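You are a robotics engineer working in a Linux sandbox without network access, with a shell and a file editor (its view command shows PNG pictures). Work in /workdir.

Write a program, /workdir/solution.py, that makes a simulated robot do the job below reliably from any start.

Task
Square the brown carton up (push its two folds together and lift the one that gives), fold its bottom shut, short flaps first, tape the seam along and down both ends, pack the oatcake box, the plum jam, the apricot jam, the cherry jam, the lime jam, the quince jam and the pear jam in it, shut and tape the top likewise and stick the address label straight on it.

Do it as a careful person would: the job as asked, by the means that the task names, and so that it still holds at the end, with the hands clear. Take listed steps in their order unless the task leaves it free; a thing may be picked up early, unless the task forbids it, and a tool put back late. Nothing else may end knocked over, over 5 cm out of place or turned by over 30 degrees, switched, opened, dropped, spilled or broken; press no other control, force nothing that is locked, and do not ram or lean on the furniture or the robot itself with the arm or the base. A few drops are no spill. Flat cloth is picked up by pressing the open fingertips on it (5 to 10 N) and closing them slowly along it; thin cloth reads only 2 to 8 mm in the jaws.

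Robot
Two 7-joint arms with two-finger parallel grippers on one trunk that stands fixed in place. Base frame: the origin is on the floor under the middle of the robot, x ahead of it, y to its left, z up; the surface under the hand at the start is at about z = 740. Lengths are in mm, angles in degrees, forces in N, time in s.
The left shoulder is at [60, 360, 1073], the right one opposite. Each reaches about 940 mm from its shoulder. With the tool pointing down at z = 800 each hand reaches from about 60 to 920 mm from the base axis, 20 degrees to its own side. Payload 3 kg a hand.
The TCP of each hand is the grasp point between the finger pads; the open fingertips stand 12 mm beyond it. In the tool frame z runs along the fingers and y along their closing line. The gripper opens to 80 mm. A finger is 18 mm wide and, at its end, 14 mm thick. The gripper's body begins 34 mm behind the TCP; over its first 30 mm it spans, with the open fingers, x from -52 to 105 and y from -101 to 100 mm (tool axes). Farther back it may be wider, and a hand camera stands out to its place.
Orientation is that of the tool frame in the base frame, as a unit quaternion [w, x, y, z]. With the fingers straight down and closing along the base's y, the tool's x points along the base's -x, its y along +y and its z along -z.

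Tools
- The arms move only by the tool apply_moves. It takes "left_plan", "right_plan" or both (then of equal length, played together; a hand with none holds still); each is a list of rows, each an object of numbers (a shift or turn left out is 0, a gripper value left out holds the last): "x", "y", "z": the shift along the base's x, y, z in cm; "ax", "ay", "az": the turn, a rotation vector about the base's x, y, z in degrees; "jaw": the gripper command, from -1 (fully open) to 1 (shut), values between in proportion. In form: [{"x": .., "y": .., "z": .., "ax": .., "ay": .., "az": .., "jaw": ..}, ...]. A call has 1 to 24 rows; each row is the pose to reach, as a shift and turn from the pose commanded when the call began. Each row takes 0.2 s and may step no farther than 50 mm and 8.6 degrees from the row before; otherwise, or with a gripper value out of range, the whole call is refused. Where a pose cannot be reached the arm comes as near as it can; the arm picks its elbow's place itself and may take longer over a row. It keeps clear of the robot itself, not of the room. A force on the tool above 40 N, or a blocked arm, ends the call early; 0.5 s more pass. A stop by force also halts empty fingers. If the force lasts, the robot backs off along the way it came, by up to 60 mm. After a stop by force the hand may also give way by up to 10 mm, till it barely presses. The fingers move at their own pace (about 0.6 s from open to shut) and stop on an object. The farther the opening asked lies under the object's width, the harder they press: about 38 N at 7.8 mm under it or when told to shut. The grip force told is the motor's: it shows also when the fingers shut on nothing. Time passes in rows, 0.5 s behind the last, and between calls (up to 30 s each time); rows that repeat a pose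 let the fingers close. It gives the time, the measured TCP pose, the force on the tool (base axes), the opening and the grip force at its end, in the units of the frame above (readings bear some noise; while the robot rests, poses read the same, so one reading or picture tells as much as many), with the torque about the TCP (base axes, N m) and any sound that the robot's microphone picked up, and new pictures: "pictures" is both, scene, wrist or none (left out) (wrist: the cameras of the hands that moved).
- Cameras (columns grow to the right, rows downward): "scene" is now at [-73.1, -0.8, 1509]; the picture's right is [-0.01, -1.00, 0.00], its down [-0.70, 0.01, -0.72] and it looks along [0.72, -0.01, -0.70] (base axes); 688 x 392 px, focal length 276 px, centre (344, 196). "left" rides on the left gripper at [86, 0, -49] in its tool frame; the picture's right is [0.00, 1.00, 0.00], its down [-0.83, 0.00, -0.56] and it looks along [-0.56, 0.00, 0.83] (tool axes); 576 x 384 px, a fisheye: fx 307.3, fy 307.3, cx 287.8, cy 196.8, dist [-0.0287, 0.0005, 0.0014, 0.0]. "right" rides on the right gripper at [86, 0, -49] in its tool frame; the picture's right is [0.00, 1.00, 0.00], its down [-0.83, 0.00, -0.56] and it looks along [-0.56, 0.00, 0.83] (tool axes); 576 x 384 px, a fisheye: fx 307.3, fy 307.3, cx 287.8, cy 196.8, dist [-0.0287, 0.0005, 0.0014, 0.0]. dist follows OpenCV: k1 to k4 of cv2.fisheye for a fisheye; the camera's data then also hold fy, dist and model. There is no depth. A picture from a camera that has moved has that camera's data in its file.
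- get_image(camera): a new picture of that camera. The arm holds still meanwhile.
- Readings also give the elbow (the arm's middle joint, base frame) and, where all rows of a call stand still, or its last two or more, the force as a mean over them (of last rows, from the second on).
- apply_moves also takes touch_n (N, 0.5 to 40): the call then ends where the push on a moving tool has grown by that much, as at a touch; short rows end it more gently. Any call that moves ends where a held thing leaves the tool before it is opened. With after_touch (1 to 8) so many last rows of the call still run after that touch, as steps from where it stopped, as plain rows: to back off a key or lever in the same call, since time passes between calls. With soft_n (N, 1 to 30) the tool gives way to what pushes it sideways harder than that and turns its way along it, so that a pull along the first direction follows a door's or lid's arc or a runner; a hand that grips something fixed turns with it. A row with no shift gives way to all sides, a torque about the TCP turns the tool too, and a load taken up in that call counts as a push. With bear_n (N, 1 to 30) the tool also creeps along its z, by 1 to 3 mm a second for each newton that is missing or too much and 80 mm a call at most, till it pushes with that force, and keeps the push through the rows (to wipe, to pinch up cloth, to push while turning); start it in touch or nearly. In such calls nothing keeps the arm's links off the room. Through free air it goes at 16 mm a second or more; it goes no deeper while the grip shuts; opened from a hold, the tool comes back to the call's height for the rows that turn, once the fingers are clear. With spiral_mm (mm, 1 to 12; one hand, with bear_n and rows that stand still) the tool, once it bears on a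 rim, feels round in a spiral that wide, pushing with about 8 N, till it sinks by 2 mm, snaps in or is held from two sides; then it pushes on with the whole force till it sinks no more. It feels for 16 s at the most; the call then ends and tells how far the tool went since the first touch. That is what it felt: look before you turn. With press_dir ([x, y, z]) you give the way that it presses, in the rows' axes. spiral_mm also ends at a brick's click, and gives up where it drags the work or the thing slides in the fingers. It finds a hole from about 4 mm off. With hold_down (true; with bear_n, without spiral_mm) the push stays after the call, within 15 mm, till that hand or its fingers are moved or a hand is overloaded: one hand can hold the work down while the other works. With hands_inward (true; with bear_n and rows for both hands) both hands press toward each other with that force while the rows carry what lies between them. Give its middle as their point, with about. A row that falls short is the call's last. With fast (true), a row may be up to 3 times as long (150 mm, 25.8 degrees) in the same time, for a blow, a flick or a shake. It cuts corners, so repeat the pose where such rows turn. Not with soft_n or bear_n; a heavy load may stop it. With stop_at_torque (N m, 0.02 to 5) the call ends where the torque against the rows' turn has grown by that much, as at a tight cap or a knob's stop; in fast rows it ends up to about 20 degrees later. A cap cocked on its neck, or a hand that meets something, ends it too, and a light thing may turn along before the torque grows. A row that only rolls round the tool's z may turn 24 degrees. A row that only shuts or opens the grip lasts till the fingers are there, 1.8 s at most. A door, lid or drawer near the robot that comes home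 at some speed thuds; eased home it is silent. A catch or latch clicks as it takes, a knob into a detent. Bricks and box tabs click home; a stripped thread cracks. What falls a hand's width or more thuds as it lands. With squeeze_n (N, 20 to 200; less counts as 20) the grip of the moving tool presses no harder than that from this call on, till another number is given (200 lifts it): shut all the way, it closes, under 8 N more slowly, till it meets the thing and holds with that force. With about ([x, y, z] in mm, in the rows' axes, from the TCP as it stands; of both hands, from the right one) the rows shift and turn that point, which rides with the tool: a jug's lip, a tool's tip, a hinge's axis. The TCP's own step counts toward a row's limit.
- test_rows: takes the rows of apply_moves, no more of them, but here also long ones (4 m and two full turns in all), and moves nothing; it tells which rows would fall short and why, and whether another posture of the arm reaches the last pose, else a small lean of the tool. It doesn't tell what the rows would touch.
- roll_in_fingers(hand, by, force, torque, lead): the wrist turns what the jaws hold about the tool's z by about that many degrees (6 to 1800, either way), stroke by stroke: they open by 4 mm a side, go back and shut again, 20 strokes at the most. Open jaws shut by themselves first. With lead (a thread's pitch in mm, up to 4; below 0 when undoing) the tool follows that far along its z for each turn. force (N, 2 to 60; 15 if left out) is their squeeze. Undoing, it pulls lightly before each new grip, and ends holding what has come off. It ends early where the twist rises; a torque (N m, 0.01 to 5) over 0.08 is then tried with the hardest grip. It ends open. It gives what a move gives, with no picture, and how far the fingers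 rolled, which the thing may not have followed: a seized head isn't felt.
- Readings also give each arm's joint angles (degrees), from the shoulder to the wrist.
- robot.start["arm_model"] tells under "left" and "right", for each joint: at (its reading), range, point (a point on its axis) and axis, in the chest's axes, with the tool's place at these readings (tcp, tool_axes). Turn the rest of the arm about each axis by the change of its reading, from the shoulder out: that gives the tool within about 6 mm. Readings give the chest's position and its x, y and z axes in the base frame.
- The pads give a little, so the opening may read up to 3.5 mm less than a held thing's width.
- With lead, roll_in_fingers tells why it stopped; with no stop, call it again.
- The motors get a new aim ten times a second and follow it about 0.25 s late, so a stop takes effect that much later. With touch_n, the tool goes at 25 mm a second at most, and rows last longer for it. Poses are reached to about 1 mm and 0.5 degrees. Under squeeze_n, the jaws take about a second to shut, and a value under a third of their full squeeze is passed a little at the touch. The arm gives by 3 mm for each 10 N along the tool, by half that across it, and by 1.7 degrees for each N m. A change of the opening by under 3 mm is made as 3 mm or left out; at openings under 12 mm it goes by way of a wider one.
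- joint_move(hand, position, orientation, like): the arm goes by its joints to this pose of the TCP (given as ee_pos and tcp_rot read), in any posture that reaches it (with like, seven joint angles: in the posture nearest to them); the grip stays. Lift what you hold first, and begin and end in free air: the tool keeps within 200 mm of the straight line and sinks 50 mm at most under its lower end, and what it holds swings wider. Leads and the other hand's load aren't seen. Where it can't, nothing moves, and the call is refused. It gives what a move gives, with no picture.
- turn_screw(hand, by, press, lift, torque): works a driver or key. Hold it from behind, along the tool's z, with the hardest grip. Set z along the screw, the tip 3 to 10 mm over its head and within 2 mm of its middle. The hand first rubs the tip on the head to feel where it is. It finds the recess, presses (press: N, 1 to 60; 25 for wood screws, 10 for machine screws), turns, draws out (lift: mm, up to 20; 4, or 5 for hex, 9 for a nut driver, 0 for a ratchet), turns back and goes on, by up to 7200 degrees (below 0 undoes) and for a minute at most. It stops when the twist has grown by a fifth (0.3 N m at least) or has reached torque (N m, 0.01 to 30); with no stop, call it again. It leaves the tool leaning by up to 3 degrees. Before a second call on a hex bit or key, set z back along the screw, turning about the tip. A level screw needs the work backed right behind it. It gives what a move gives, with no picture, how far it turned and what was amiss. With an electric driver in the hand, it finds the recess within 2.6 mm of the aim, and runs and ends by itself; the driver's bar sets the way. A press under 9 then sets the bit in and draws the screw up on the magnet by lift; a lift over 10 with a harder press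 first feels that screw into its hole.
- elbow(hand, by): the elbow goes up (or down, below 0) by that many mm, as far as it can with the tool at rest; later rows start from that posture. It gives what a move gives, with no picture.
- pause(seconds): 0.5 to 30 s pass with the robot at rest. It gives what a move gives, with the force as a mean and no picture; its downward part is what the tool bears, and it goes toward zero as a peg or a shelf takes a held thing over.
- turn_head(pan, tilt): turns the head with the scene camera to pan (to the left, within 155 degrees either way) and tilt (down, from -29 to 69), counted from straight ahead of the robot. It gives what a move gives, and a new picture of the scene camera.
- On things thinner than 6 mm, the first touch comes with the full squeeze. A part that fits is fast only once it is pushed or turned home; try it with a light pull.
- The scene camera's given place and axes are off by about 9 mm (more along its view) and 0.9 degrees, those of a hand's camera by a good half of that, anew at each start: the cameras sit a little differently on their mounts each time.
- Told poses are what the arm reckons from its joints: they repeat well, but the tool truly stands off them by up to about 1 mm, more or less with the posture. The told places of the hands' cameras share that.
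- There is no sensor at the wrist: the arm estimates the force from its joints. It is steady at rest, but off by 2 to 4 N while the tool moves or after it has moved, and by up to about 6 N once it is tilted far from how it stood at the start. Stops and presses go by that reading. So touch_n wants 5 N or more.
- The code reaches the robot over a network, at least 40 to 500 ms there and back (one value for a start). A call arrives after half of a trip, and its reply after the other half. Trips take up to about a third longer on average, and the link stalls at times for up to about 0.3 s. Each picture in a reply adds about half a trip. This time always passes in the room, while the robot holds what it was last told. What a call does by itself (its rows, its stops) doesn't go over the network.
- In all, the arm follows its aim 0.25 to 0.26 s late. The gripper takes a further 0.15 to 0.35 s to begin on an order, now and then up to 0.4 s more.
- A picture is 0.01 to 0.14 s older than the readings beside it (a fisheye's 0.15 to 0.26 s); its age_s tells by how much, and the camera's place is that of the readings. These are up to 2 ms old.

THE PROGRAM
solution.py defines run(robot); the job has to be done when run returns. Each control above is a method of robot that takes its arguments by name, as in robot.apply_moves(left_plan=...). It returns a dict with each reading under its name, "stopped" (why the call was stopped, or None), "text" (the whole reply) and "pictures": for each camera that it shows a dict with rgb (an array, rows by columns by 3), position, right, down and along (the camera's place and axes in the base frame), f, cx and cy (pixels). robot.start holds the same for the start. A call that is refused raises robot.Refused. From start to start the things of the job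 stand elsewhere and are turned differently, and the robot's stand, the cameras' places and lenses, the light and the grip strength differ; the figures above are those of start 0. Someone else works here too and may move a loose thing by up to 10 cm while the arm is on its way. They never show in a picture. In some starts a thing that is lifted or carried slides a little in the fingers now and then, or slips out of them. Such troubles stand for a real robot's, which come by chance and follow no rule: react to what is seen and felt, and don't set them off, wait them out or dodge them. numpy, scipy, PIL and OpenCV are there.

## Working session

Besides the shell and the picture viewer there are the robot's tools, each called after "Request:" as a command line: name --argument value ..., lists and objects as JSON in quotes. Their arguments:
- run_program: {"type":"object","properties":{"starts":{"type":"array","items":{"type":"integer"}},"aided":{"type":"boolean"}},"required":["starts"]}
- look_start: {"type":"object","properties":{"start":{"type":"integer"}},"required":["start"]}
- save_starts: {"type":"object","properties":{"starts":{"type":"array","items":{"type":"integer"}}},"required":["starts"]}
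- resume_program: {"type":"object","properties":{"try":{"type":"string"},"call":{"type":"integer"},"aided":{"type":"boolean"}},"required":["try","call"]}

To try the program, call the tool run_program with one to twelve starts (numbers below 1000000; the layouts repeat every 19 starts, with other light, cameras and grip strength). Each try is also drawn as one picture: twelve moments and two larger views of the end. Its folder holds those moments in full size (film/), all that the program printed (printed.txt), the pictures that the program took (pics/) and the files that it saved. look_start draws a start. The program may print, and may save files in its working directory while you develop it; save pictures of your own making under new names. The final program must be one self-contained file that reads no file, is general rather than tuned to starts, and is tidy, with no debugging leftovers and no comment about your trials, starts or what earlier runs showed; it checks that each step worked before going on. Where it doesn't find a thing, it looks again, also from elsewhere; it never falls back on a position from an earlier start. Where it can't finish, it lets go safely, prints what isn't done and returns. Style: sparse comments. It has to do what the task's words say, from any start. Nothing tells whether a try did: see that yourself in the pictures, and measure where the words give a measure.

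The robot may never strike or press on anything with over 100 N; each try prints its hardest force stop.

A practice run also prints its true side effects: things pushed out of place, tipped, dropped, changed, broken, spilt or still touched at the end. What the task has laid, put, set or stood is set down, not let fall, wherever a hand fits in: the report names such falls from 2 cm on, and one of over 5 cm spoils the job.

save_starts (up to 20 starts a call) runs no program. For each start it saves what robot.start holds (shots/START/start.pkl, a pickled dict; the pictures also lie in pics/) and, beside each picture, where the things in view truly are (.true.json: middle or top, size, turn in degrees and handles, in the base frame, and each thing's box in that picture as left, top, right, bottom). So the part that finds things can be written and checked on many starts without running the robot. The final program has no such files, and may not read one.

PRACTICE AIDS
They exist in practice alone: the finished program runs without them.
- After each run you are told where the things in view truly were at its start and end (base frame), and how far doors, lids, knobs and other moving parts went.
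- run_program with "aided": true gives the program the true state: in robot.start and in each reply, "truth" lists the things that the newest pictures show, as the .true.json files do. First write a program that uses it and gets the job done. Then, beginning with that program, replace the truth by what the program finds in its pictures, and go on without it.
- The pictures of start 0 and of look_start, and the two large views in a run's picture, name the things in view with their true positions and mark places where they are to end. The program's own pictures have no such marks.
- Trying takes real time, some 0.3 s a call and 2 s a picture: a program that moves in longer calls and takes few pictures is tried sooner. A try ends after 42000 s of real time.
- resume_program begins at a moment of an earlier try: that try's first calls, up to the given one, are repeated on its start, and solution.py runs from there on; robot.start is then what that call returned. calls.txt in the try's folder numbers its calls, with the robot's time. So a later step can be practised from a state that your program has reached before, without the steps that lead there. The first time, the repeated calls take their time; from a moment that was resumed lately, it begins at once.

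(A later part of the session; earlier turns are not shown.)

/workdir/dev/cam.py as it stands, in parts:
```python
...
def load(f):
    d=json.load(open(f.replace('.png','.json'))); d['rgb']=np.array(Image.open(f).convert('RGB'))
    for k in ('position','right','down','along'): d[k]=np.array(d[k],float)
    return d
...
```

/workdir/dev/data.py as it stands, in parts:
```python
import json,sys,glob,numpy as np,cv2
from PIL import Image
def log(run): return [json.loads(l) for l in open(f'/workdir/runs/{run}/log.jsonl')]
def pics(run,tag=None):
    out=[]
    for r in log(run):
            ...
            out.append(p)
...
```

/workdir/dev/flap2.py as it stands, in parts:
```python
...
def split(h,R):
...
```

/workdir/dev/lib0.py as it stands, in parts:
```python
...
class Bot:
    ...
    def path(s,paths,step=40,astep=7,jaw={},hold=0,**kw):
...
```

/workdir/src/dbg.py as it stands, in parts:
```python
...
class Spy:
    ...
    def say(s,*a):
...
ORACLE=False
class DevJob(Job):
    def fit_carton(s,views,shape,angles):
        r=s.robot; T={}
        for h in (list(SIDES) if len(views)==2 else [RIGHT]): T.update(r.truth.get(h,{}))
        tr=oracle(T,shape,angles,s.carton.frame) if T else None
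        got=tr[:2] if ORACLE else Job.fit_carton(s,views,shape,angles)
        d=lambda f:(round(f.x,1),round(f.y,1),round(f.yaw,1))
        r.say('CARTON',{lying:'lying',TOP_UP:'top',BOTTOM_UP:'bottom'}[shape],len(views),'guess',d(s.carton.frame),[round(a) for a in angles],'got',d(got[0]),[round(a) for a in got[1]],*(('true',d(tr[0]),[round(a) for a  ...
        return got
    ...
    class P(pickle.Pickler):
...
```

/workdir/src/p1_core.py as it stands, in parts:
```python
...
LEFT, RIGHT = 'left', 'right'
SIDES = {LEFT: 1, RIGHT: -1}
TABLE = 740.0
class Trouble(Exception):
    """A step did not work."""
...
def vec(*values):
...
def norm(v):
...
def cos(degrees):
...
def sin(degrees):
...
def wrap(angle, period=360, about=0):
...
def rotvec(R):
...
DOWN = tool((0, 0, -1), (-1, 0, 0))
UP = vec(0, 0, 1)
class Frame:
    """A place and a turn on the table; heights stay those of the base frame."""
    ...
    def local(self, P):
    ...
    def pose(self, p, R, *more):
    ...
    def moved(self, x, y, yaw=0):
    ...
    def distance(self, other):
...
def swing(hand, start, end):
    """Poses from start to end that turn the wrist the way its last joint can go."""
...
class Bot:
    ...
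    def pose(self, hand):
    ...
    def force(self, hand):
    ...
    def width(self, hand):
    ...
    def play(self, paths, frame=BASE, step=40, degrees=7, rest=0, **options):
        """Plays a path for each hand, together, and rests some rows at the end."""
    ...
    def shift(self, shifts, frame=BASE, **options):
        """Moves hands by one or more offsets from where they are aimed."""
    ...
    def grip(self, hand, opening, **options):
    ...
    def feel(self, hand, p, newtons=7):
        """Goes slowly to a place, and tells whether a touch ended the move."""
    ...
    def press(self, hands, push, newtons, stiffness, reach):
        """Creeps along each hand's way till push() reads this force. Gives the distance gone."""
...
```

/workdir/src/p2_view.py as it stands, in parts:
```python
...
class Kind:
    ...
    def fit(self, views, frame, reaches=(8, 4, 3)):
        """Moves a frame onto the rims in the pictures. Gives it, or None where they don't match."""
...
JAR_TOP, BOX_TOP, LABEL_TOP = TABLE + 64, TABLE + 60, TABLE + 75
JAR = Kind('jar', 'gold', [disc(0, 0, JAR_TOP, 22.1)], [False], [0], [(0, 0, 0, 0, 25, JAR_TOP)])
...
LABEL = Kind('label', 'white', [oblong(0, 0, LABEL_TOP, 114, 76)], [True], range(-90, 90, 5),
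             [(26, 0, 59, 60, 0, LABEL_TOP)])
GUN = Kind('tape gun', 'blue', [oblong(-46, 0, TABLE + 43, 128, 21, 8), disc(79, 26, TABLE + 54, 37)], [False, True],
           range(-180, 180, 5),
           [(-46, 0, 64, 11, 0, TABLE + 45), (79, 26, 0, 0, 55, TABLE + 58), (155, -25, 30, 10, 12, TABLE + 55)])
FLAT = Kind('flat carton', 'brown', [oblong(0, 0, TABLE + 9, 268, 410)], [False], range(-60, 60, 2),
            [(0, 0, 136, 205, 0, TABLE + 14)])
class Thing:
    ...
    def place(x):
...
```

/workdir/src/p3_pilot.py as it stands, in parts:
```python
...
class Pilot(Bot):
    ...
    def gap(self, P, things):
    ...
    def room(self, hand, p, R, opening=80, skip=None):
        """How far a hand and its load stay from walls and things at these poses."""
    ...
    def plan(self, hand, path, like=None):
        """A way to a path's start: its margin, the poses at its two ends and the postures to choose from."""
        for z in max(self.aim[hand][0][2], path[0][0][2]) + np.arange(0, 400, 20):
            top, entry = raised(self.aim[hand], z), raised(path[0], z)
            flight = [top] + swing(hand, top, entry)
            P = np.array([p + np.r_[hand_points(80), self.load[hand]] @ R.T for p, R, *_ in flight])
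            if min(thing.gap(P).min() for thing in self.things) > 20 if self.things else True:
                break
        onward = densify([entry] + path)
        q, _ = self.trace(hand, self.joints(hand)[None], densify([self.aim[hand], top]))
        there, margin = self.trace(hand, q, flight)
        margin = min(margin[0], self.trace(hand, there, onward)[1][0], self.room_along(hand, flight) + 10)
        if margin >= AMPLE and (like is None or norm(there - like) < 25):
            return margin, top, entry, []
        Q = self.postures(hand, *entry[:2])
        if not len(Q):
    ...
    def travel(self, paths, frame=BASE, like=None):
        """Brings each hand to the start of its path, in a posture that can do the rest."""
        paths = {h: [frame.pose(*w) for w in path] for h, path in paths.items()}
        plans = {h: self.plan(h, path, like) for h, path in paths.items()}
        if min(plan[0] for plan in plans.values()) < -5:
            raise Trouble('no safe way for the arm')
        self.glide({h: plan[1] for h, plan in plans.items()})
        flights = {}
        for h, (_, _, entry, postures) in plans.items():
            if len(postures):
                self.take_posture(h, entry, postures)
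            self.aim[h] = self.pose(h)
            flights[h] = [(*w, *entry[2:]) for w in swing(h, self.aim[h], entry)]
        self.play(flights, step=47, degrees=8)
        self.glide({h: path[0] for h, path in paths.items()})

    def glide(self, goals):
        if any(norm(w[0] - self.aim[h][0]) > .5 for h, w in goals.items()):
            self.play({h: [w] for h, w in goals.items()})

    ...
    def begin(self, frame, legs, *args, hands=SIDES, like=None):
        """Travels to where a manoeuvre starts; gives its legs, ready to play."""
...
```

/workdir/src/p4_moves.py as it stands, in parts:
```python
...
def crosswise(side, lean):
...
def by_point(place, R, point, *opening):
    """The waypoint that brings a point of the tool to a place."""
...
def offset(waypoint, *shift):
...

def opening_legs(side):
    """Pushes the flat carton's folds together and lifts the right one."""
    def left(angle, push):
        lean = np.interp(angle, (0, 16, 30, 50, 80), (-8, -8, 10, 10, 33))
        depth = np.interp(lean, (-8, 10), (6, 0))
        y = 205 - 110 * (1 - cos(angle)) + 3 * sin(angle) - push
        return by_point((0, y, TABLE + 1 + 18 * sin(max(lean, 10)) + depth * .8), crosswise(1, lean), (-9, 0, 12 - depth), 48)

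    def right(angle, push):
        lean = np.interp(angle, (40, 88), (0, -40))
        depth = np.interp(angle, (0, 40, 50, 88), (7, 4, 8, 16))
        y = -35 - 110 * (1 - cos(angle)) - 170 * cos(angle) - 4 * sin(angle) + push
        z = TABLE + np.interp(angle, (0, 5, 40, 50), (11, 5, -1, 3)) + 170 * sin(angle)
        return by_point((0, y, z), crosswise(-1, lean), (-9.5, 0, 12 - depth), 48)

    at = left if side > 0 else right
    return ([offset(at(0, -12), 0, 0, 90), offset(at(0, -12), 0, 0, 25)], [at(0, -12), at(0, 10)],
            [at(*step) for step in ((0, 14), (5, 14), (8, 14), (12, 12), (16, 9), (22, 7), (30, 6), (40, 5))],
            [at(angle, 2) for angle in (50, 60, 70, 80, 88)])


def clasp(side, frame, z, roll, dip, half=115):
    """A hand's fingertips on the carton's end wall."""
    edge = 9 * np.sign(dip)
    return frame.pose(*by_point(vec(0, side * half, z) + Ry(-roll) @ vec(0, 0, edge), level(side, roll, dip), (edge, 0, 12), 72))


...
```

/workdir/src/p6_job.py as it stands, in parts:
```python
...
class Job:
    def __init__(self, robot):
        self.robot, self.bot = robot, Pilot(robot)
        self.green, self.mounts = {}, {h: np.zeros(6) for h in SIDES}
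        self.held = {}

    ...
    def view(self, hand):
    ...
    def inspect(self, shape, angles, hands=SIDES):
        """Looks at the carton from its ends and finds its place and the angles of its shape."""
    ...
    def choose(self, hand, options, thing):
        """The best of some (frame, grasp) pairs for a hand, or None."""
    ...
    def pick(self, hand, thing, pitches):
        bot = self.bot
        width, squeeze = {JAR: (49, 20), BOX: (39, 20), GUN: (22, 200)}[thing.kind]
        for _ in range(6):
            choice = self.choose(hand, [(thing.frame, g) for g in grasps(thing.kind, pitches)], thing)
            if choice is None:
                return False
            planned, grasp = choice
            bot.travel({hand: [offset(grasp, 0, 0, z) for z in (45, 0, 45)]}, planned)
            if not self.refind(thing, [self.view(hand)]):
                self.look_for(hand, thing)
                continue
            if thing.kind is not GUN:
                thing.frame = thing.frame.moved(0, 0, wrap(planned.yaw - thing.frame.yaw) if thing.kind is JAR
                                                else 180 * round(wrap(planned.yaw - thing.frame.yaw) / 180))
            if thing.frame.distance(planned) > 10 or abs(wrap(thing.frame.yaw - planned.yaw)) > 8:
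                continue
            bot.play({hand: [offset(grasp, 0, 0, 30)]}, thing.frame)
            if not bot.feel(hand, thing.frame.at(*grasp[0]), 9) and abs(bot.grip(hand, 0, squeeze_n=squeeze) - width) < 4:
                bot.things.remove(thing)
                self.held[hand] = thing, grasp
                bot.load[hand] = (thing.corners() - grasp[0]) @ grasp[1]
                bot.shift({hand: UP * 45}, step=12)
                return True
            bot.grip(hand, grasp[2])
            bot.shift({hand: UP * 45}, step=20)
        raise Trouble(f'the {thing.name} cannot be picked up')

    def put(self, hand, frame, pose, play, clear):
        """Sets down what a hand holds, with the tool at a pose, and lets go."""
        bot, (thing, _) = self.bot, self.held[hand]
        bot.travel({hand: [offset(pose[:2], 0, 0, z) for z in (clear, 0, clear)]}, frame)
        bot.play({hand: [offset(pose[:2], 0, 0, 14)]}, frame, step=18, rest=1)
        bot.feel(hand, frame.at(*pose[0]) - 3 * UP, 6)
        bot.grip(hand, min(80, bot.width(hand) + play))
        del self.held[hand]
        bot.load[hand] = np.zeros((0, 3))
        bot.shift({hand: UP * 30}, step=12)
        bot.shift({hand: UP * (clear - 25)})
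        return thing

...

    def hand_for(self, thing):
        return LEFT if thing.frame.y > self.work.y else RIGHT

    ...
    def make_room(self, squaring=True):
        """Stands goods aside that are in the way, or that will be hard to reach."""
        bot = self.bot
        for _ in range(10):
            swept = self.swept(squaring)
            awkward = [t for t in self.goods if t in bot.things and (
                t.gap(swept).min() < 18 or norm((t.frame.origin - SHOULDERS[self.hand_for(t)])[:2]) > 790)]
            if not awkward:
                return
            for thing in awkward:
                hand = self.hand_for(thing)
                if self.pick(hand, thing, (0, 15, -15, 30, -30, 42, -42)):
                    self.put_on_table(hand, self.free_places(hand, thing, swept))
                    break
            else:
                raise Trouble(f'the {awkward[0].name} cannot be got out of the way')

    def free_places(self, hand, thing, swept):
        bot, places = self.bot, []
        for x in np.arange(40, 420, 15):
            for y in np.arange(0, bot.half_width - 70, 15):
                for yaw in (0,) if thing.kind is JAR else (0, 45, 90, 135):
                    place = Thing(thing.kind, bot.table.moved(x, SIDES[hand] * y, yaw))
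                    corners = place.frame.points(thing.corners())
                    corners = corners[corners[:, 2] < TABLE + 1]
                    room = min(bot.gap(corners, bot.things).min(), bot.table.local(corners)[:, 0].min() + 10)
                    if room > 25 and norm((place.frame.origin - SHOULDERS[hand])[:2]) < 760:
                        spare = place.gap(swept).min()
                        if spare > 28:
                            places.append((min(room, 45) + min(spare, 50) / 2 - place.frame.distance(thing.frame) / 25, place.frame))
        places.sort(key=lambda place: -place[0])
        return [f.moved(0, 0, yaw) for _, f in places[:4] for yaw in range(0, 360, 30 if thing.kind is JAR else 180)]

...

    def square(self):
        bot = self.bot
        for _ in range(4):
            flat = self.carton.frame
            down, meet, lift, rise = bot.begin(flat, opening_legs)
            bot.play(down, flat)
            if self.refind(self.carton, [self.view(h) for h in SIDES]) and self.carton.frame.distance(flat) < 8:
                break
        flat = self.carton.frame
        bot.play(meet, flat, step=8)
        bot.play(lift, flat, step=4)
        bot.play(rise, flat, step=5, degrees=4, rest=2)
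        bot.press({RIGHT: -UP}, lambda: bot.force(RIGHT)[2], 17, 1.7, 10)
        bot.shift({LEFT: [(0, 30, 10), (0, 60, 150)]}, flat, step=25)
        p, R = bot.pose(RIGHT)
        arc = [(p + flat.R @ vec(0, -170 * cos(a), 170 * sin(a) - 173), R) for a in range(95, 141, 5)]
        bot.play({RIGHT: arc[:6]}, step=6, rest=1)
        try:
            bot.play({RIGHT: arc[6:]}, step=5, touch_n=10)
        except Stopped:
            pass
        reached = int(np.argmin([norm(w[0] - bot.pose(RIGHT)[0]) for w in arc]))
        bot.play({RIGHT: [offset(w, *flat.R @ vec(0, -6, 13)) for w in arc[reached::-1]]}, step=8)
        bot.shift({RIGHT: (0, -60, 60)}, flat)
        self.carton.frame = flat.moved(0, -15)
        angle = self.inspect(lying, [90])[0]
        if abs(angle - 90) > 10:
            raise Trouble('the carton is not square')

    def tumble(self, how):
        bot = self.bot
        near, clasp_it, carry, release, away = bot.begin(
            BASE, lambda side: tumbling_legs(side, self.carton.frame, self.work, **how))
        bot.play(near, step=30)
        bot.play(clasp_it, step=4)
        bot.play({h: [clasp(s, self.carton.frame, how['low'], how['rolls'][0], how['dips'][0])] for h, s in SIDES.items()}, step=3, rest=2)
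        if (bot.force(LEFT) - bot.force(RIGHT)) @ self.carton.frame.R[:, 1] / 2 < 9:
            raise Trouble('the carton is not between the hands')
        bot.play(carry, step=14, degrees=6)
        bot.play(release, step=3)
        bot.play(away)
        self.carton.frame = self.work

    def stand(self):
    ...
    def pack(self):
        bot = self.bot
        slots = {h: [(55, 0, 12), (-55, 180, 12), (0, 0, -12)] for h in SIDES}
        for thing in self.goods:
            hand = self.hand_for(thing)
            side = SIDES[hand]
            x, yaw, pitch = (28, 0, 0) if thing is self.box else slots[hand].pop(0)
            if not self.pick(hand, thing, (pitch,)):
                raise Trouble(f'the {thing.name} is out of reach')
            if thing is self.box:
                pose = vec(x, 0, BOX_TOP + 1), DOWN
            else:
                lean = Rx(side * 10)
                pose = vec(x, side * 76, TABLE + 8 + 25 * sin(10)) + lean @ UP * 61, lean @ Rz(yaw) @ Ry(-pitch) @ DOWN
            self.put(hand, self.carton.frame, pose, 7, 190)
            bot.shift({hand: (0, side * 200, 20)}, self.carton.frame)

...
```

```bash
cd /workdir; wc -l solution.py; python3 dev/lg.py 066; python3 dev/lg.py 066 92 116
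```

```text
1343 solution.py
0 STEP 0 looking round wall 0
21 THINGS [('oatca', 719, 250, 57), ('label', 845, 295, 0), ('tape ', 795, -395, 10), ('flat ', 721, -16, 1), ('lime ', 598, -341, 0), ('quinc', 592, -466, 0), ('cherr', 625, 433, 0), ('plum ', 765, 368, 0), ('pear ', 689, -287, 0), ('apric', 562, 235, 0)] table 525 -15 0.0 600.0000000000001
21 STEP 1 making room wall 28
81 STEP 2 squaring the carton wall 123
115 CARTON lying 2 guess (720.9, -31.1, 0.6) [90] got (722.0, -9.0, 0.9) [27] true (722.0, -9.0, 0.9) [27] [26.8]
115 FAIL square:1133 Trouble('the carton is not square')
92 apply travel:675>glide:687>play:224 l[719 209 846]F[-1 1 1]w48 r[723 -243 845]F[0 -1 -1]w48 
93 apply begin:700>travel:682>play:224 l[719 209 846]F[-1 1 2]w48 r[723 -242 847]F[0 -1 0]w48 
94 apply square:1111>play:224 l[718 209 782]F[1 2 0]w48 r[724 -242 782]F[0 0 0]w48 
95 get_i square:1112>view:922  
96 get_i square:1112>view:922  
97 apply travel:675>glide:687>play:224 l[718 210 846]F[0 2 0]w48 r[723 -242 847]F[0 0 0]w48 
98 apply begin:700>travel:682>play:224 l[718 208 847]F[1 2 -1]w48 r[724 -242 846]F[0 -1 0]w48 
99 apply square:1111>play:224 l[719 209 782]F[0 1 1]w48 r[724 -242 782]F[-1 -1 0]w48 
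100 get_i square:1112>view:922  
101 get_i square:1112>view:922  
102 apply square:1115>play:224 l[719 196 757]F[-1 18 4]w48 r[724 -230 755]F[-1 -17 1]w48 
103 apply square:1116>play:224 l[719 192 756]F[0 14 2]w48 r[723 -227 803]F[0 -13 0]w48 
104 apply square:1116>play:224 l[719 174 754]F[1 6 -2]w48 r[723 -217 856]F[1 -6 0]w48 
105 apply square:1117>play:224 l[720 101 756]F[4 9 -2]w48 r[724 -177 920]F[1 -7 11]w48 
106 apply press:268>shift:246>play:224 l[720 100 757]F[4 9 -2]w48 r[724 -177 920]F[-2 -8 17]w48 
107 apply square:1119>shift:246>play:224 l[718 158 906]F[2 1 -2]w48 r[723 -175 914]F[-1 -4 8]w48 
108 apply square:1122>play:224 l[719 157 906]F[1 1 -2]w48 r[722 -90 888]F[-1 -2 1]w48 
109 apply square:1124>play:224 l[719 157 906]F[1 1 -1]w48 r[722 -45 850]F[0 -3 1]w48 
110 apply square:1128>play:224 l[719 158 906]F[1 1 -1]w48 r[723 -166 923]F[-1 -1 1]w48 
111 apply square:1129>shift:246>play:224 l[719 158 906]F[1 1 -2]w48 r[724 -227 984]F[0 -2 0]w48 
112 apply travel:675>glide:687>play:224 l[719 158 1030]F[2 0 -2]w48 r[724 -226 1029]F[-1 -2 0]w48 
113 apply inspect:979>travel:682>play:224 l[718 218 1030]F[0 3 -2]w80 r[724 -282 1031]F[-1 -2 0]w80 
114 get_i square:1131>inspect:980>view:922  
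115 get_i square:1131>inspect:980>view:922  
115 CARTON lying 2 guess (720.9, -31.1, 0.6) [90] got (722.0, -9.0, 0.9) [27] true (722.0, -9.0, 0.9) [27] [26.8]
115 FAIL square:1133 Trouble('the carton is not square')
116 get_i   
```

View /workdir/runs/066_start0/film.png

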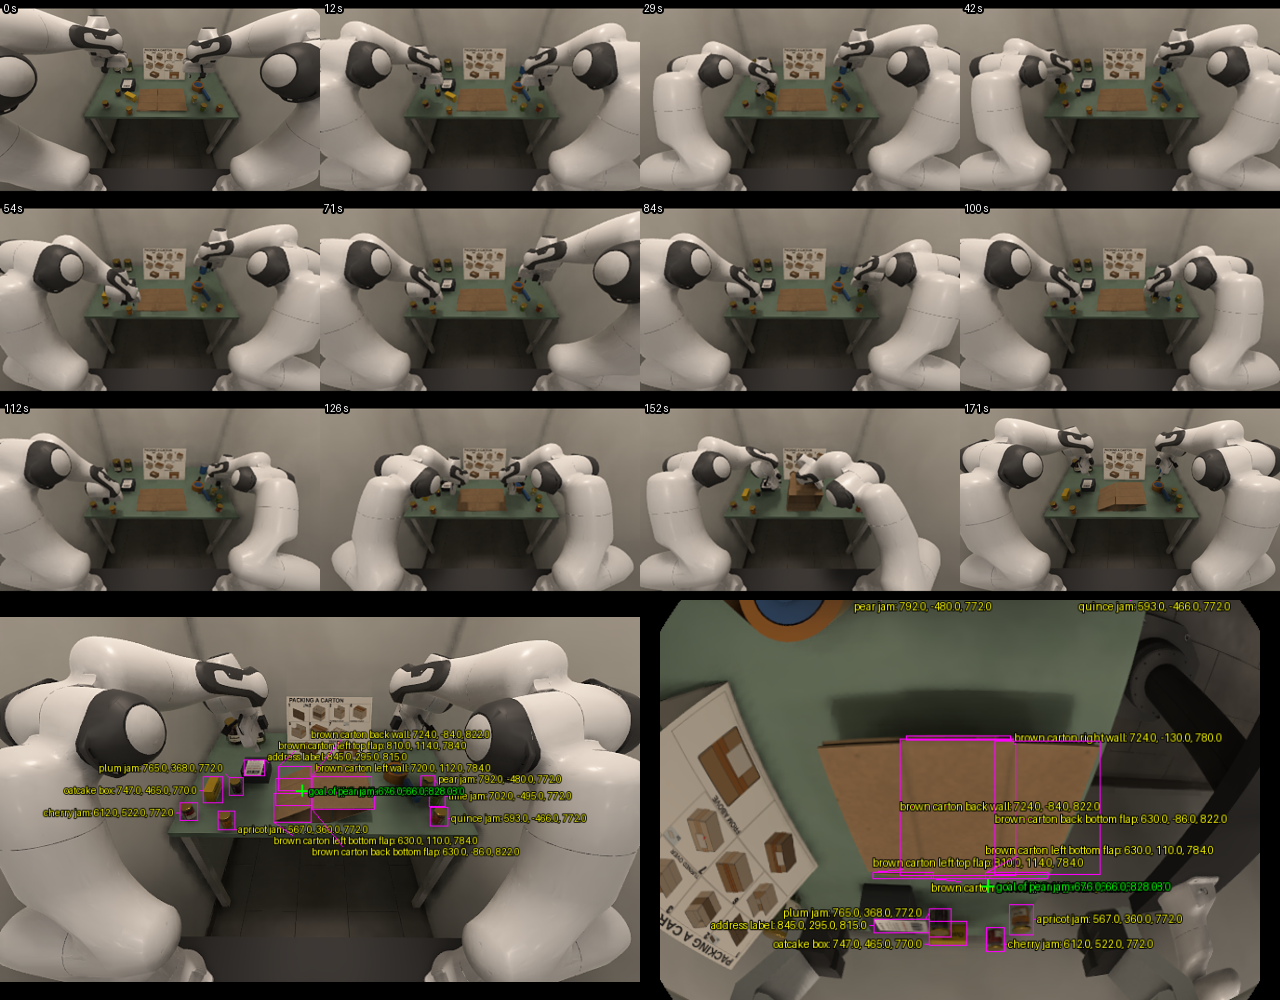

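```bash
cd /workdir; python3 - <<'E'
import sys; sys.path.insert(0,'dev')
from data import *
for r in log('066_start0'):
    if r['call']=='say' or r['n']>53: continue
    c=[t['centre'] for t in r.get('truth') or [] if t['name']=='cherry jam']
    if r['n']>18 and (r['call']!='get_image' or c): print(r['n'],r['time_s'],r['where'].split('>')[1:3],np.round(r['left_ee_pos']),c)
E
```

```text
19 21.9 ['travel:683', 'glide:687'] [ 772.  315. 1019.] []Traceback (most recent call last):
  File "<stdin>", line 6, in <module>
KeyError: 'time_s'
```

```bash
cd /workdir; python3 - <<'E'
import sys; sys.path.insert(0,'dev')
from data import *
for r in log('066_start0'):
    if r['call']=='say' or r['n']>53: continue
    c=[t['centre'] for t in r.get('truth') or [] if t['name']=='cherry jam']
    if r['call']=='get_image':
        if c: print(r['n'],c)
    elif r['n']>18: print(r['n'],r['time_s'],r['where'].split('>')[1:3],np.round(r['left_ee_pos']))
E
```

```text
4 [[625.0, 432.0, 772.0]]
5 [[625.0, 432.0, 772.0]]
8 [[625.0, 432.0, 772.0]]
9 [[625.0, 432.0, 772.0]]
12 [[625.0, 432.0, 772.0]]
13 [[625.0, 432.0, 772.0]]
16 [[625.0, 432.0, 772.0]]
17 [[625.0, 432.0, 772.0]]
19 21.9 ['travel:683', 'glide:687'] [ 772.  315. 1019.]
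20 [[625.0, 432.0, 772.0]]
21 [[625.0, 432.0, 772.0]]
22 27.2 ['pick:1012', 'travel:682'] [ 718.  250. 1020.]
23 28.9 ['pick:1012', 'travel:683'] [718. 250. 842.]
24 [[625.0, 432.0, 772.0]]
25 30.3 ['pick:1021', 'play:224'] [717. 250. 827.]
26 32.4 ['pick:1022', 'feel:256'] [717. 250. 797.]
27 35.7 ['pick:1022', 'grip:250'] [718. 250. 797.]
28 37.2 ['pick:1026', 'shift:246'] [717. 249. 842.]
29 39.2 ['put_on_table:1050', 'put:1035'] [718. 250. 882.]
30 42.1 ['put_on_table:1050', 'put:1035'] [745. 465. 882.]
31 43.0 ['put_on_table:1050', 'put:1035'] [745. 465. 883.]
32 44.1 ['put_on_table:1050', 'put:1035'] [745. 464. 843.]
33 45.4 ['put_on_table:1050', 'put:1036'] [745. 465. 811.]
34 46.9 ['put_on_table:1050', 'put:1037'] [746. 465. 797.]
35 48.5 ['put_on_table:1050', 'put:1038'] [746. 465. 797.]
36 49.8 ['put_on_table:1050', 'put:1041'] [746. 465. 825.]
37 50.7 ['put_on_table:1050', 'put:1042'] [746. 465. 844.]
38 51.8 ['pick:1012', 'travel:675'] [746. 465. 847.]
39 54.0 ['pick:1012', 'travel:682'] [561. 235. 845.]
40 [[625.0, 432.0, 772.0]]
41 55.2 ['pick:1021', 'play:224'] [562. 235. 831.]
42 57.3 ['pick:1022', 'feel:256'] [562. 235. 800.]
43 59.9 ['pick:1022', 'grip:250'] [562. 235. 800.]
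44 61.4 ['pick:1026', 'shift:246'] [562. 234. 846.]
45 63.0 ['put_on_table:1050', 'put:1035'] [564. 360. 846.]
46 64.3 ['put_on_table:1050', 'put:1036'] [566. 360. 815.]
47 66.0 ['put_on_table:1050', 'put:1037'] [566. 361. 801.]
48 67.5 ['put_on_table:1050', 'put:1038'] [566. 360. 800.]
49 68.7 ['put_on_table:1050', 'put:1041'] [565. 360. 831.]
50 69.6 ['put_on_table:1050', 'put:1042'] [565. 360. 850.]
51 71.4 ['pick:1012', 'travel:682'] [565. 360. 850.]
52 73.1 ['pick:1012', 'travel:683'] [565. 360. 851.]
53 [[612.0, 522.0, 772.0]]
```

```bash
cd /workdir/src && cat > ../dev/ed.py <<'E'
def sub(f,*pairs):
    p='/workdir/src/'+f; s=open(p).read()
    for a,b in zip(pairs[::2],pairs[1::2]):
        assert s.count(a)==1,(f,s.count(a),a[:80]); s=s.replace(a,b)
    open(p,'w').write(s)
def between(f,a,b,new):
    p='/workdir/src/'+f; s=open(p).read(); assert s.count(a)==1,(f,s.count(a),a); i=s.index(a); j=s.index(b,i+1) if b else len(s)
    open(p,'w').write(s[:i]+new+s[j:])
E
cd ../dev; python3 - <<'E'
from ed import *
sub('p3_pilot.py','''            if min(thing.gap(P).min() for thing in self.things) > 20 if self.things else True:
''','''            if min([P[..., 2].min() - JAR_TOP] + [thing.gap(P).min() for thing in self.things]) > 18:
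''','''            flights[h] = [(*w, *entry[2:]) for w in swing(h, self.aim[h], entry)]
        self.play(flights, step=47, degrees=8)
''','''            if norm(entry[0] - self.aim[h][0]) > 3 or norm(rotvec(entry[1].T @ self.aim[h][1])) > 2 or entry[2:]:
                flights[h] = [(*w, *entry[2:]) for w in swing(h, self.aim[h], entry)]
        if flights:
            self.play(flights, step=47, degrees=8)
''','> .5 for h, w in goals','> 3 for h, w in goals')
between('p4_moves.py','def opening_legs(side):','def clasp(','''def opening_legs(side, first):
    """Pushes the two folds together and lifts the right one, from the angle at which the walls stand."""
    def left(angle, push):
        lean = np.interp(angle, (16, 30, 50, 80), (-8, 10, 10, 33))
        depth = np.interp(lean, (-8, 10), (6, 0))
        y = 205 - 110 * (1 - cos(angle)) + 3 * sin(angle) - push
        return by_point((0, y, TABLE + 1 + 18 * sin(max(lean, 10)) + depth * .8), crosswise(1, lean), (-9, 0, 12 - depth), 48)

    def right(angle, push):
        lean = np.interp(angle, (40, 88), (0, -40))
        depth = np.interp(angle, (0, 40, 50, 88), (7, 4, 8, 16))
        y = -35 - 110 * (1 - cos(angle)) - 170 * cos(angle) - 4 * sin(angle) + push
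        z = TABLE + np.interp(angle, (0, 5, 40, 50), (11, 5, -1, 3)) + 170 * sin(angle)
        return by_point((0, y, z), crosswise(-1, lean), (-9.5, 0, 12 - depth), 48)

    def at(angle, push=None):
        push = np.interp(angle, (8, 16, 40, 50), (14, 9, 5, 2)) if push is None else push
        return offset((left if side > 0 else right)(angle, push), 0, 25 * (1 - cos(first)), 0)

    beside = at(first, -14)
    past = [offset(at(88), 0, y * (side < 0), z * (side < 0)) for y, z in ((12, -1), (26, -4))]
    return ([offset(beside, 0, 0, 110), offset(beside, 0, 0, 25)], [beside, at(first)],
            [at(a) for a in (5, 8, 12, 16, 22, 30, 40, 50, 60, 70, 80, 88) if a > first] + past)


''')
between('p6_job.py','    def square(self):','    def tumble(','''    def square(self):
        angle = 0
        for _ in range(4):
            if self.open_out(angle):
                self.carton.frame = self.carton.frame.moved(0, -20)
            angle = self.inspect(lying, [90])[0]
            if abs(angle - 90) < 9:
                return
            angle = 0 if angle < 6 else min(angle, 80)
        raise Trouble('the carton does not stay square')

    def open_out(self, angle):
        bot, frame = self.bot, self.carton.frame
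        down, meet, lift = bot.begin(frame, opening_legs, angle)
        bot.play(down, frame, step=20)
        bot.play(meet, frame, step=8)
        bot.play(lift, frame, step=5, degrees=4, rest=2)
        bot.press({RIGHT: -UP}, lambda: bot.force(RIGHT)[2], 18, 1.7, 10)
        bot.shift({LEFT: [(0, 45, 4), (0, 90, 60), (0, 90, 150)]}, frame, step=25)
        p, R = bot.pose(RIGHT)
        arc = [(p + frame.R @ vec(0, 170 * (cos(102) - cos(a)), 170 * (sin(a) - sin(102)) - 3), R) for a in range(105, 141, 5)]
        bot.play({RIGHT: arc[:4]}, step=6, rest=1)
        try:
            bot.play({RIGHT: arc[4:]}, step=5, touch_n=10)
        except Stopped:
            pass
        p = bot.pose(RIGHT)[0]
        bot.play({RIGHT: [(p + frame.R @ vec(0, 170 * (cos(135) - cos(a)) - 6, 170 * (sin(a) - sin(135)) + 10), R)
                          for a in range(130, 94, -5)]}, step=8)
        bot.shift({RIGHT: (0, -60, 60)}, frame)
        return True

''')
between('p6_job.py','    def put(self,','    def hand_for(','''    def put(self, hand, frame, pose, play, clear, blind):
        """Lowers what a hand holds till it stands, with the tool at a pose, and lets go. Tells if there was room."""
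        bot = self.bot
        bot.travel({hand: [offset(pose[:2], 0, 0, z) for z in (clear, 0, clear)]}, frame)
        if blind:
            bot.play({hand: [offset(pose[:2], 0, 0, clear - blind)]}, frame, step=12, rest=1)
        bot.feel(hand, frame.at(*pose[0]) - 3 * UP, 7)
        if bot.pose(hand)[0][2] > pose[0][2] + 18:
            bot.play({hand: [offset(pose[:2], 0, 0, clear)]}, frame, step=20)
            return False
        bot.grip(hand, min(80, bot.width(hand) + play))
        del self.held[hand]
        bot.load[hand] = np.zeros((0, 3))
        bot.shift({hand: UP * 30}, step=12)
        bot.shift({hand: UP * (clear - 25)})
        return True

    def put_on_table(self, hand, frames):
        thing, grasp = self.held[hand]
        while True:
            choice = self.choose(hand, [(f, (*grasp[:2], grasp[2] - 10)) for f in frames], thing)
            if choice is None:
                raise Trouble(f'no place for the {thing.name}')
            if self.put(hand, choice[0], grasp, 14, 88, 0):
                break
            frames = [f for f in frames if f.distance(choice[0]) > 70]
        thing.frame = choice[0]
        self.bot.things.append(thing)

    def look_over(self):
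        """Makes sure of where the loose things are now."""
        self.bot.travel({h: [(vec(40, s * 310, 1050), DOWN, 80)] for h, s in SIDES.items()}, self.bot.table)
        views = {h: self.view(h) for h in SIDES}
        for thing in self.bot.things:
            if thing is not self.carton:
                seen = [views[self.hand_for(thing)]]
                if not thing.kind.fit(seen, thing.frame):
                    self.refind(thing, seen)

''')
sub('p6_job.py',"bot.shift({hand: UP * 45}, step=12)","bot.shift({hand: UP * 88}, step=16)",
"self.put(hand, self.carton.frame, pose, 7, 190)","self.put(hand, self.carton.frame, pose, 7, 190, 172)",
"for _, f in places[:4] for yaw in range(0, 360, 30 if thing.kind is JAR else 180)]","for f in apart for yaw in range(0, 360, 30 if thing.kind is JAR else 180)]",
'''        places.sort(key=lambda place: -place[0])
''','''        apart = []
        for _, f in sorted(places, key=lambda place: -place[0]):
            if len(apart) < 4 and all(f.distance(g) > 40 for g in apart):
                apart.append(f)
''',
'''        for _ in range(10):
            swept = self.swept(squaring)
''','''        for _ in range(10):
            if self.unsure:
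                self.look_over()
                self.unsure = False
            swept = self.swept(squaring)
''','''            if not awkward:
                return
''','''            if not awkward:
                return
            self.unsure = len(awkward) == 1
''','self.held = {}','self.held, self.unsure = {}, False')
sub('dbg.py','''class DevJob(Job):
''','''def trueframe(T,thing):
    n={'label':'address label','tape gun':'blue tape gun','flat carton':'brown carton'}.get(thing.name,thing.name)
    if n not in T: return None
    t=T[n]
    if thing.kind is LABEL: return Frame(*t['centre'][:2],t['yaw']+90)
    if thing.kind is GUN: return Frame(*t['handles'][0][:2],t['yaw']).moved(50,0)
    if thing.kind is FLAT: return Frame(*t['centre'][:2],t['yaw']+90).moved(0,-85)
    return Frame(*t['centre'][:2],t['yaw'])
class DevJob(Job):
    def refind(s,thing,views,*a):
        old=thing.frame; ok=Job.refind(s,thing,views,*a); t=trueframe(s.robot.T,thing); f=thing.frame
        e=None if t is None else vec(*t.local(f.origin)[:2],0 if thing.kind is JAR else wrap(f.yaw-t.yaw,180))
        s.robot.say('REFIND' if not ok or f.distance(old)>5 or e is not None and abs(e).max()>2.5 else 'refind',thing.name,ok,'moved',round(f.distance(old),1),'err',e); return ok
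''')
E
./../src/go.sh 1 0 3
```

```text
(no output)
```

Request:
run_program --starts '[0,3,7,13]' --aided true

```text
start 0: the program ran to its end; ended at 26 s after 23 calls; force stops 0; side effects: none; picture: runs/067_start0/film.png
truly, at the start (base frame, mm): oatcake box middle [719.0, 250.0, 770.0], turned 57.0 degrees; brown carton inside top [675.0, 70.0, 828.0], turned -90.0 degrees; plum jam middle [765.0, 368.0, 772.0], turned 77.0 degrees; apricot jam middle [563.0, 234.0, 772.0], turned 22.0 degrees; cherry jam middle [625.0, 432.0, 772.0], turned -41.0 degrees; lime jam middle [599.0, -341.0, 772.0], turned 100.0 degrees; quince jam middle [593.0, -466.0, 772.0], turned -20.0 degrees; pear jam middle [690.0, -287.0, 772.0], turned -75.0 degrees; address label middle [845.0, 295.0, 815.0], turned -90.0 degrees; brown carton back bottom flap middle [626.0, -100.0, 752.0], turned to 0.0 degrees (shut 90.0, open 0.0); brown carton back wall middle [720.0, -100.0, 752.0], turned to 178.0 degrees (shut 90.0, open 0.0); brown carton back top flap middle [814.0, -100.0, 752.0], turned to 0.0 degrees (shut 90.0, open 0.0); blue tape gun middle [834.0, -371.0, 769.0], turned 10.0 degrees; brown carton left bottom flap middle [630.0, 105.0, 749.0], turned to 0.0 degrees (shut 90.0, open 0.0); brown carton left wall middle [720.0, 105.0, 749.0], turned to 2.0 degrees (shut 90.0, open 0.0); brown carton front bottom flap middle [626.0, 70.0, 742.0], turned to 0.0 degrees (shut 90.0, open 0.0)
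truly, at the end (base frame, mm): brown carton middle [720.0, 70.0, 742.0], turned -90.0 degrees; oatcake box middle [719.0, 250.0, 770.0], turned 57.0 degrees; brown carton inside top [675.0, 70.0, 828.0], turned -90.0 degrees; plum jam middle [765.0, 368.0, 772.0], turned 77.0 degrees; apricot jam middle [563.0, 234.0, 772.0], turned 22.0 degrees; cherry jam middle [625.0, 432.0, 772.0], turned -41.0 degrees; lime jam middle [599.0, -341.0, 772.0], turned 100.0 degrees; quince jam middle [593.0, -466.0, 772.0], turned -20.0 degrees; pear jam middle [690.0, -287.0, 772.0], turned -75.0 degrees; address label middle [845.0, 295.0, 815.0], turned -90.0 degrees; label feeder middle [871.0, 295.0, 777.0], turned -90.0 degrees; blue tape gun middle [834.0, -371.0, 769.0], turned 10.0 degrees; brown carton left top flap middle [810.0, 105.0, 749.0], turned to 0.0 degrees (shut 90.0, open 0.0); brown carton left wall middle [720.0, 105.0, 749.0], turned to 2.0 degrees (shut 90.0, open 0.0); brown carton right wall middle [720.0, -135.0, 745.0], turned to 2.0 degrees (shut 90.0, open 0.0); brown carton right top flap middle [810.0, -135.0, 745.0], turned to -0.0 degrees (shut 90.0, open 0.0)
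truly, parts that move: brown carton back bottom flap turns from 90 (shut) to 0 (open) degrees: 0 at the start, 0 to 0 on the way, 0 at the end; brown carton back wall turns from 90 (shut) to 0 (open) degrees: 178 at the start, 178 to 178 on the way, 178 at the end; brown carton back top flap turns from 90 (shut) to 0 (open) degrees: 0 at the start, 0 to 0 on the way, 0 at the end; brown carton left bottom flap turns from 90 (shut) to 0 (open) degrees: 0 at the start, 0 to 0 on the way, 0 at the end; brown carton left wall turns from 90 (shut) to 0 (open) degrees: 2 at the start, 2 to 2 on the way, 2 at the end; brown carton front bottom flap turns from 90 (shut) to 0 (open) degrees: 0 at the start, 0 to 0 on the way, 0 at the end; brown carton left top flap turns from 90 (shut) to 0 (open) degrees: 0 at the start, 0 to 0 on the way, 0 at the end; brown carton right bottom flap turns from 90 (shut) to 0 (open) degrees: -0 at the start, -0 to -0 on the way, -0 at the end
FAIL 1 making room 21 make_room:1101>swept:1087 TypeError("opening_legs() missing 1 required positional argument: 'first'")

start 3: the program ran to its end; ended at 37 s after 22 calls; force stops 0; side effects: none; picture: runs/067_start3/film.png
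truly, at the start (base frame, mm): brown carton middle [689.0, 77.0, 742.0], turned -90.0 degrees; oatcake box middle [792.0, 325.0, 770.0], turned 31.0 degrees; brown carton inside top [644.0, 77.0, 828.0], turned -90.0 degrees; plum jam middle [791.0, 431.0, 772.0], turned -152.0 degrees; apricot jam middle [599.0, 344.0, 772.0], turned -104.0 degrees; cherry jam middle [680.0, 261.0, 772.0], turned 135.0 degrees; lime jam middle [598.0, -289.0, 772.0], turned -91.0 degrees; quince jam middle [630.0, -397.0, 772.0], turned -7.0 degrees; pear jam middle [684.0, -254.0, 772.0], turned -79.0 degrees; address label middle [940.0, 268.0, 815.0], turned -81.0 degrees; brown carton back bottom flap middle [595.0, -93.0, 752.0], turned to 0.0 degrees (shut 90.0, open 0.0); brown carton back wall middle [689.0, -93.0, 752.0], turned to 178.0 degrees (shut 90.0, open 0.0); brown carton left bottom flap middle [599.0, 112.0, 749.0], turned to 0.0 degrees (shut 90.0, open 0.0); brown carton left wall middle [688.0, 112.0, 749.0], turned to 2.0 degrees (shut 90.0, open 0.0); brown carton back top flap middle [783.0, -93.0, 752.0], turned to 0.0 degrees (shut 90.0, open 0.0); brown carton front bottom flap middle [595.0, 77.0, 742.0], turned to 0.0 degrees (shut 90.0, open 0.0)
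truly, at the end (base frame, mm): brown carton middle [689.0, 77.0, 742.0], turned -90.0 degrees; oatcake box middle [792.0, 325.0, 770.0], turned 31.0 degrees; brown carton inside top [644.0, 77.0, 828.0], turned -90.0 degrees; plum jam middle [791.0, 431.0, 772.0], turned -152.0 degrees; apricot jam middle [599.0, 344.0, 772.0], turned -104.0 degrees; cherry jam middle [680.0, 261.0, 772.0], turned 135.0 degrees; lime jam middle [598.0, -289.0, 772.0], turned -91.0 degrees; quince jam middle [630.0, -397.0, 772.0], turned -7.0 degrees; pear jam middle [684.0, -254.0, 772.0], turned -79.0 degrees; address label middle [940.0, 268.0, 815.0], turned -81.0 degrees; blue tape gun middle [861.0, -356.0, 769.0], turned -1.0 degrees; label feeder middle [966.0, 272.0, 777.0], turned -81.0 degrees; brown carton right top flap middle [779.0, -128.0, 745.0], turned to -0.0 degrees (shut 90.0, open 0.0); brown carton left top flap middle [778.0, 112.0, 749.0], turned to 0.0 degrees (shut 90.0, open 0.0); brown carton right wall middle [689.0, -128.0, 745.0], turned to 2.0 degrees (shut 90.0, open 0.0); brown carton left wall middle [688.0, 112.0, 749.0], turned to 2.0 degrees (shut 90.0, open 0.0)
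truly, parts that move: brown carton back bottom flap turns from 90 (shut) to 0 (open) degrees: 0 at the start, 0 to 0 on the way, 0 at the end; brown carton back wall turns from 90 (shut) to 0 (open) degrees: 178 at the start, 178 to 178 on the way, 178 at the end; brown carton left bottom flap turns from 90 (shut) to 0 (open) degrees: 0 at the start, 0 to 0 on the way, 0 at the end; brown carton left wall turns from 90 (shut) to 0 (open) degrees: 2 at the start, 2 to 2 on the way, 2 at the end; brown carton back top flap turns from 90 (shut) to 0 (open) degrees: 0 at the start, 0 to 0 on the way, 0 at the end; brown carton front bottom flap turns from 90 (shut) to 0 (open) degrees: 0 at the start, 0 to 0 on the way, 0 at the end; brown carton left top flap turns from 90 (shut) to 0 (open) degrees: 0 at the start, 0 to 0 on the way, 0 at the end; brown carton right bottom flap turns from 90 (shut) to 0 (open) degrees: -0 at the start, -0 to -0 on the way, -0 at the end
FAIL 1 making room 20 make_room:1101>swept:1087 TypeError("opening_legs() missing 1 required positional argument: 'first'")

start 7: the program ran to its end; ended at 25 s after 22 calls; force stops 0; side effects: none; picture: runs/067_start7/film.png
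truly, at the start (base frame, mm): oatcake box middle [751.0, 294.0, 770.0], turned 87.0 degrees; brown carton inside top [661.0, 62.0, 828.0], turned -92.0 degrees; plum jam middle [617.0, 341.0, 772.0], turned 11.0 degrees; apricot jam middle [612.0, 468.0, 772.0], turned 172.0 degrees; cherry jam middle [640.0, 241.0, 772.0], turned 33.0 degrees; lime jam middle [604.0, -287.0, 772.0], turned -53.0 degrees; quince jam middle [634.0, -403.0, 772.0], turned 3.0 degrees; pear jam middle [792.0, -257.0, 772.0], turned -75.0 degrees; address label middle [892.0, 294.0, 815.0], turned -61.0 degrees; brown carton back bottom flap middle [607.0, -106.0, 752.0], turned to 0.0 degrees (shut 90.0, open 0.0); brown carton left bottom flap middle [617.0, 99.0, 749.0], turned to 0.0 degrees (shut 90.0, open 0.0); brown carton front bottom flap middle [612.0, 64.0, 742.0], turned to 0.0 degrees (shut 90.0, open 0.0); brown carton back wall middle [701.0, -109.0, 752.0], turned to 178.0 degrees (shut 90.0, open 0.0); brown carton left wall middle [707.0, 96.0, 749.0], turned to 2.0 degrees (shut 90.0, open 0.0); brown carton back top flap middle [794.0, -112.0, 752.0], turned to 0.0 degrees (shut 90.0, open 0.0); brown carton left top flap middle [797.0, 93.0, 749.0], turned to 0.0 degrees (shut 90.0, open 0.0)
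truly, at the end (base frame, mm): brown carton middle [706.0, 61.0, 742.0], turned -92.0 degrees; oatcake box middle [751.0, 294.0, 770.0], turned 87.0 degrees; brown carton inside top [661.0, 62.0, 828.0], turned -92.0 degrees; plum jam middle [617.0, 341.0, 772.0], turned 11.0 degrees; apricot jam middle [612.0, 468.0, 772.0], turned 172.0 degrees; cherry jam middle [640.0, 241.0, 772.0], turned 33.0 degrees; lime jam middle [604.0, -287.0, 772.0], turned -53.0 degrees; quince jam middle [634.0, -403.0, 772.0], turned 3.0 degrees; pear jam middle [792.0, -257.0, 772.0], turned -75.0 degrees; address label middle [892.0, 294.0, 815.0], turned -61.0 degrees; label feeder middle [914.0, 307.0, 777.0], turned -61.0 degrees; blue tape gun middle [879.0, -380.0, 769.0], turned -7.0 degrees; brown carton right wall middle [699.0, -144.0, 745.0], turned to 2.0 degrees (shut 90.0, open 0.0); brown carton back wall middle [701.0, -109.0, 752.0], turned to 178.0 degrees (shut 90.0, open 0.0); brown carton left wall middle [707.0, 96.0, 749.0], turned to 2.0 degrees (shut 90.0, open 0.0); brown carton back top flap middle [794.0, -112.0, 752.0], turned to 0.0 degrees (shut 90.0, open 0.0)
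truly, parts that move: brown carton back bottom flap turns from 90 (shut) to 0 (open) degrees: 0 at the start, 0 to 0 on the way, 0 at the end; brown carton left bottom flap turns from 90 (shut) to 0 (open) degrees: 0 at the start, 0 to 0 on the way, 0 at the end; brown carton front bottom flap turns from 90 (shut) to 0 (open) degrees: 0 at the start, 0 to 0 on the way, 0 at the end; brown carton back wall turns from 90 (shut) to 0 (open) degrees: 178 at the start, 178 to 178 on the way, 178 at the end; brown carton left wall turns from 90 (shut) to 0 (open) degrees: 2 at the start, 2 to 2 on the way, 2 at the end; brown carton back top flap turns from 90 (shut) to 0 (open) degrees: 0 at the start, 0 to 0 on the way, 0 at the end; brown carton left top flap turns from 90 (shut) to 0 (open) degrees: 0 at the start, 0 to 0 on the way, 0 at the end; brown carton right bottom flap turns from 90 (shut) to 0 (open) degrees: -0 at the start, -0 to -0 on the way, -0 at the end
FAIL 1 making room 20 make_room:1101>swept:1087 TypeError("opening_legs() missing 1 required positional argument: 'first'")

start 13: the program ran to its end; ended at 24 s after 23 calls; force stops 0; side effects: none; picture: runs/067_start13/film.png
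truly, at the start (base frame, mm): brown carton middle [665.0, 173.0, 742.0], turned -67.0 degrees; oatcake box middle [619.0, 498.0, 770.0], turned 0.0 degrees; brown carton inside top [624.0, 156.0, 828.0], turned -67.0 degrees; plum jam middle [716.0, 401.0, 772.0], turned -44.0 degrees; apricot jam middle [744.0, 552.0, 772.0], turned -98.0 degrees; cherry jam middle [951.0, 234.0, 772.0], turned -174.0 degrees; lime jam middle [592.0, -159.0, 772.0], turned 46.0 degrees; quince jam middle [584.0, -284.0, 772.0], turned 21.0 degrees; pear jam middle [756.0, -166.0, 772.0], turned -54.0 degrees; address label middle [877.0, 376.0, 815.0], turned -98.0 degrees; brown carton back bottom flap middle [644.0, -20.0, 752.0], turned to 0.0 degrees (shut 90.0, open 0.0); brown carton back wall middle [730.0, 17.0, 752.0], turned to 178.0 degrees (shut 90.0, open 0.0); brown carton front bottom flap middle [578.0, 137.0, 742.0], turned to 0.0 degrees (shut 90.0, open 0.0); brown carton back top flap middle [817.0, 53.0, 752.0], turned to 0.0 degrees (shut 90.0, open 0.0); brown carton left bottom flap middle [568.0, 171.0, 749.0], turned to 0.0 degrees (shut 90.0, open 0.0); brown carton left wall middle [651.0, 206.0, 749.0], turned to 2.0 degrees (shut 90.0, open 0.0)
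truly, at the end (base frame, mm): oatcake box middle [619.0, 498.0, 770.0], turned 0.0 degrees; brown carton inside top [624.0, 156.0, 828.0], turned -67.0 degrees; plum jam middle [716.0, 401.0, 772.0], turned -44.0 degrees; apricot jam middle [744.0, 552.0, 772.0], turned -98.0 degrees; cherry jam middle [951.0, 234.0, 772.0], turned -174.0 degrees; lime jam middle [592.0, -159.0, 772.0], turned 46.0 degrees; quince jam middle [584.0, -284.0, 772.0], turned 21.0 degrees; pear jam middle [756.0, -166.0, 772.0], turned -54.0 degrees; address label middle [877.0, 376.0, 815.0], turned -98.0 degrees; blue tape gun middle [835.0, -279.0, 769.0], turned 13.0 degrees; label feeder middle [902.0, 372.0, 777.0], turned -98.0 degrees; brown carton left top flap middle [734.0, 240.0, 749.0], turned to 0.0 degrees (shut 90.0, open 0.0); brown carton front top flap middle [751.0, 209.0, 742.0], turned to 0.0 degrees (shut 90.0, open 0.0); brown carton left wall middle [651.0, 206.0, 749.0], turned to 2.0 degrees (shut 90.0, open 0.0); brown carton right bottom flap middle [661.0, -51.0, 745.0], turned to -0.0 degrees (shut 90.0, open 0.0); brown carton right wall middle [744.0, -16.0, 745.0], turned to 2.0 degrees (shut 90.0, open 0.0)
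truly, parts that move: brown carton back bottom flap turns from 90 (shut) to 0 (open) degrees: 0 at the start, 0 to 0 on the way, 0 at the end; brown carton back wall turns from 90 (shut) to 0 (open) degrees: 178 at the start, 178 to 178 on the way, 178 at the end; brown carton front bottom flap turns from 90 (shut) to 0 (open) degrees: 0 at the start, 0 to 0 on the way, 0 at the end; brown carton back top flap turns from 90 (shut) to 0 (open) degrees: 0 at the start, 0 to 0 on the way, 0 at the end; brown carton left bottom flap turns from 90 (shut) to 0 (open) degrees: 0 at the start, 0 to 0 on the way, 0 at the end; brown carton left wall turns from 90 (shut) to 0 (open) degrees: 2 at the start, 2 to 2 on the way, 2 at the end; brown carton left top flap turns from 90 (shut) to 0 (open) degrees: 0 at the start, 0 to 0 on the way, 0 at the end; brown carton front top flap turns from 90 (shut) to 0 (open) degrees: 0 at the start, 0 to 0 on the way, 0 at the end
FAIL 1 making room 21 make_room:1101>swept:1087 TypeError("opening_legs() missing 1 required positional argument: 'first'")
```

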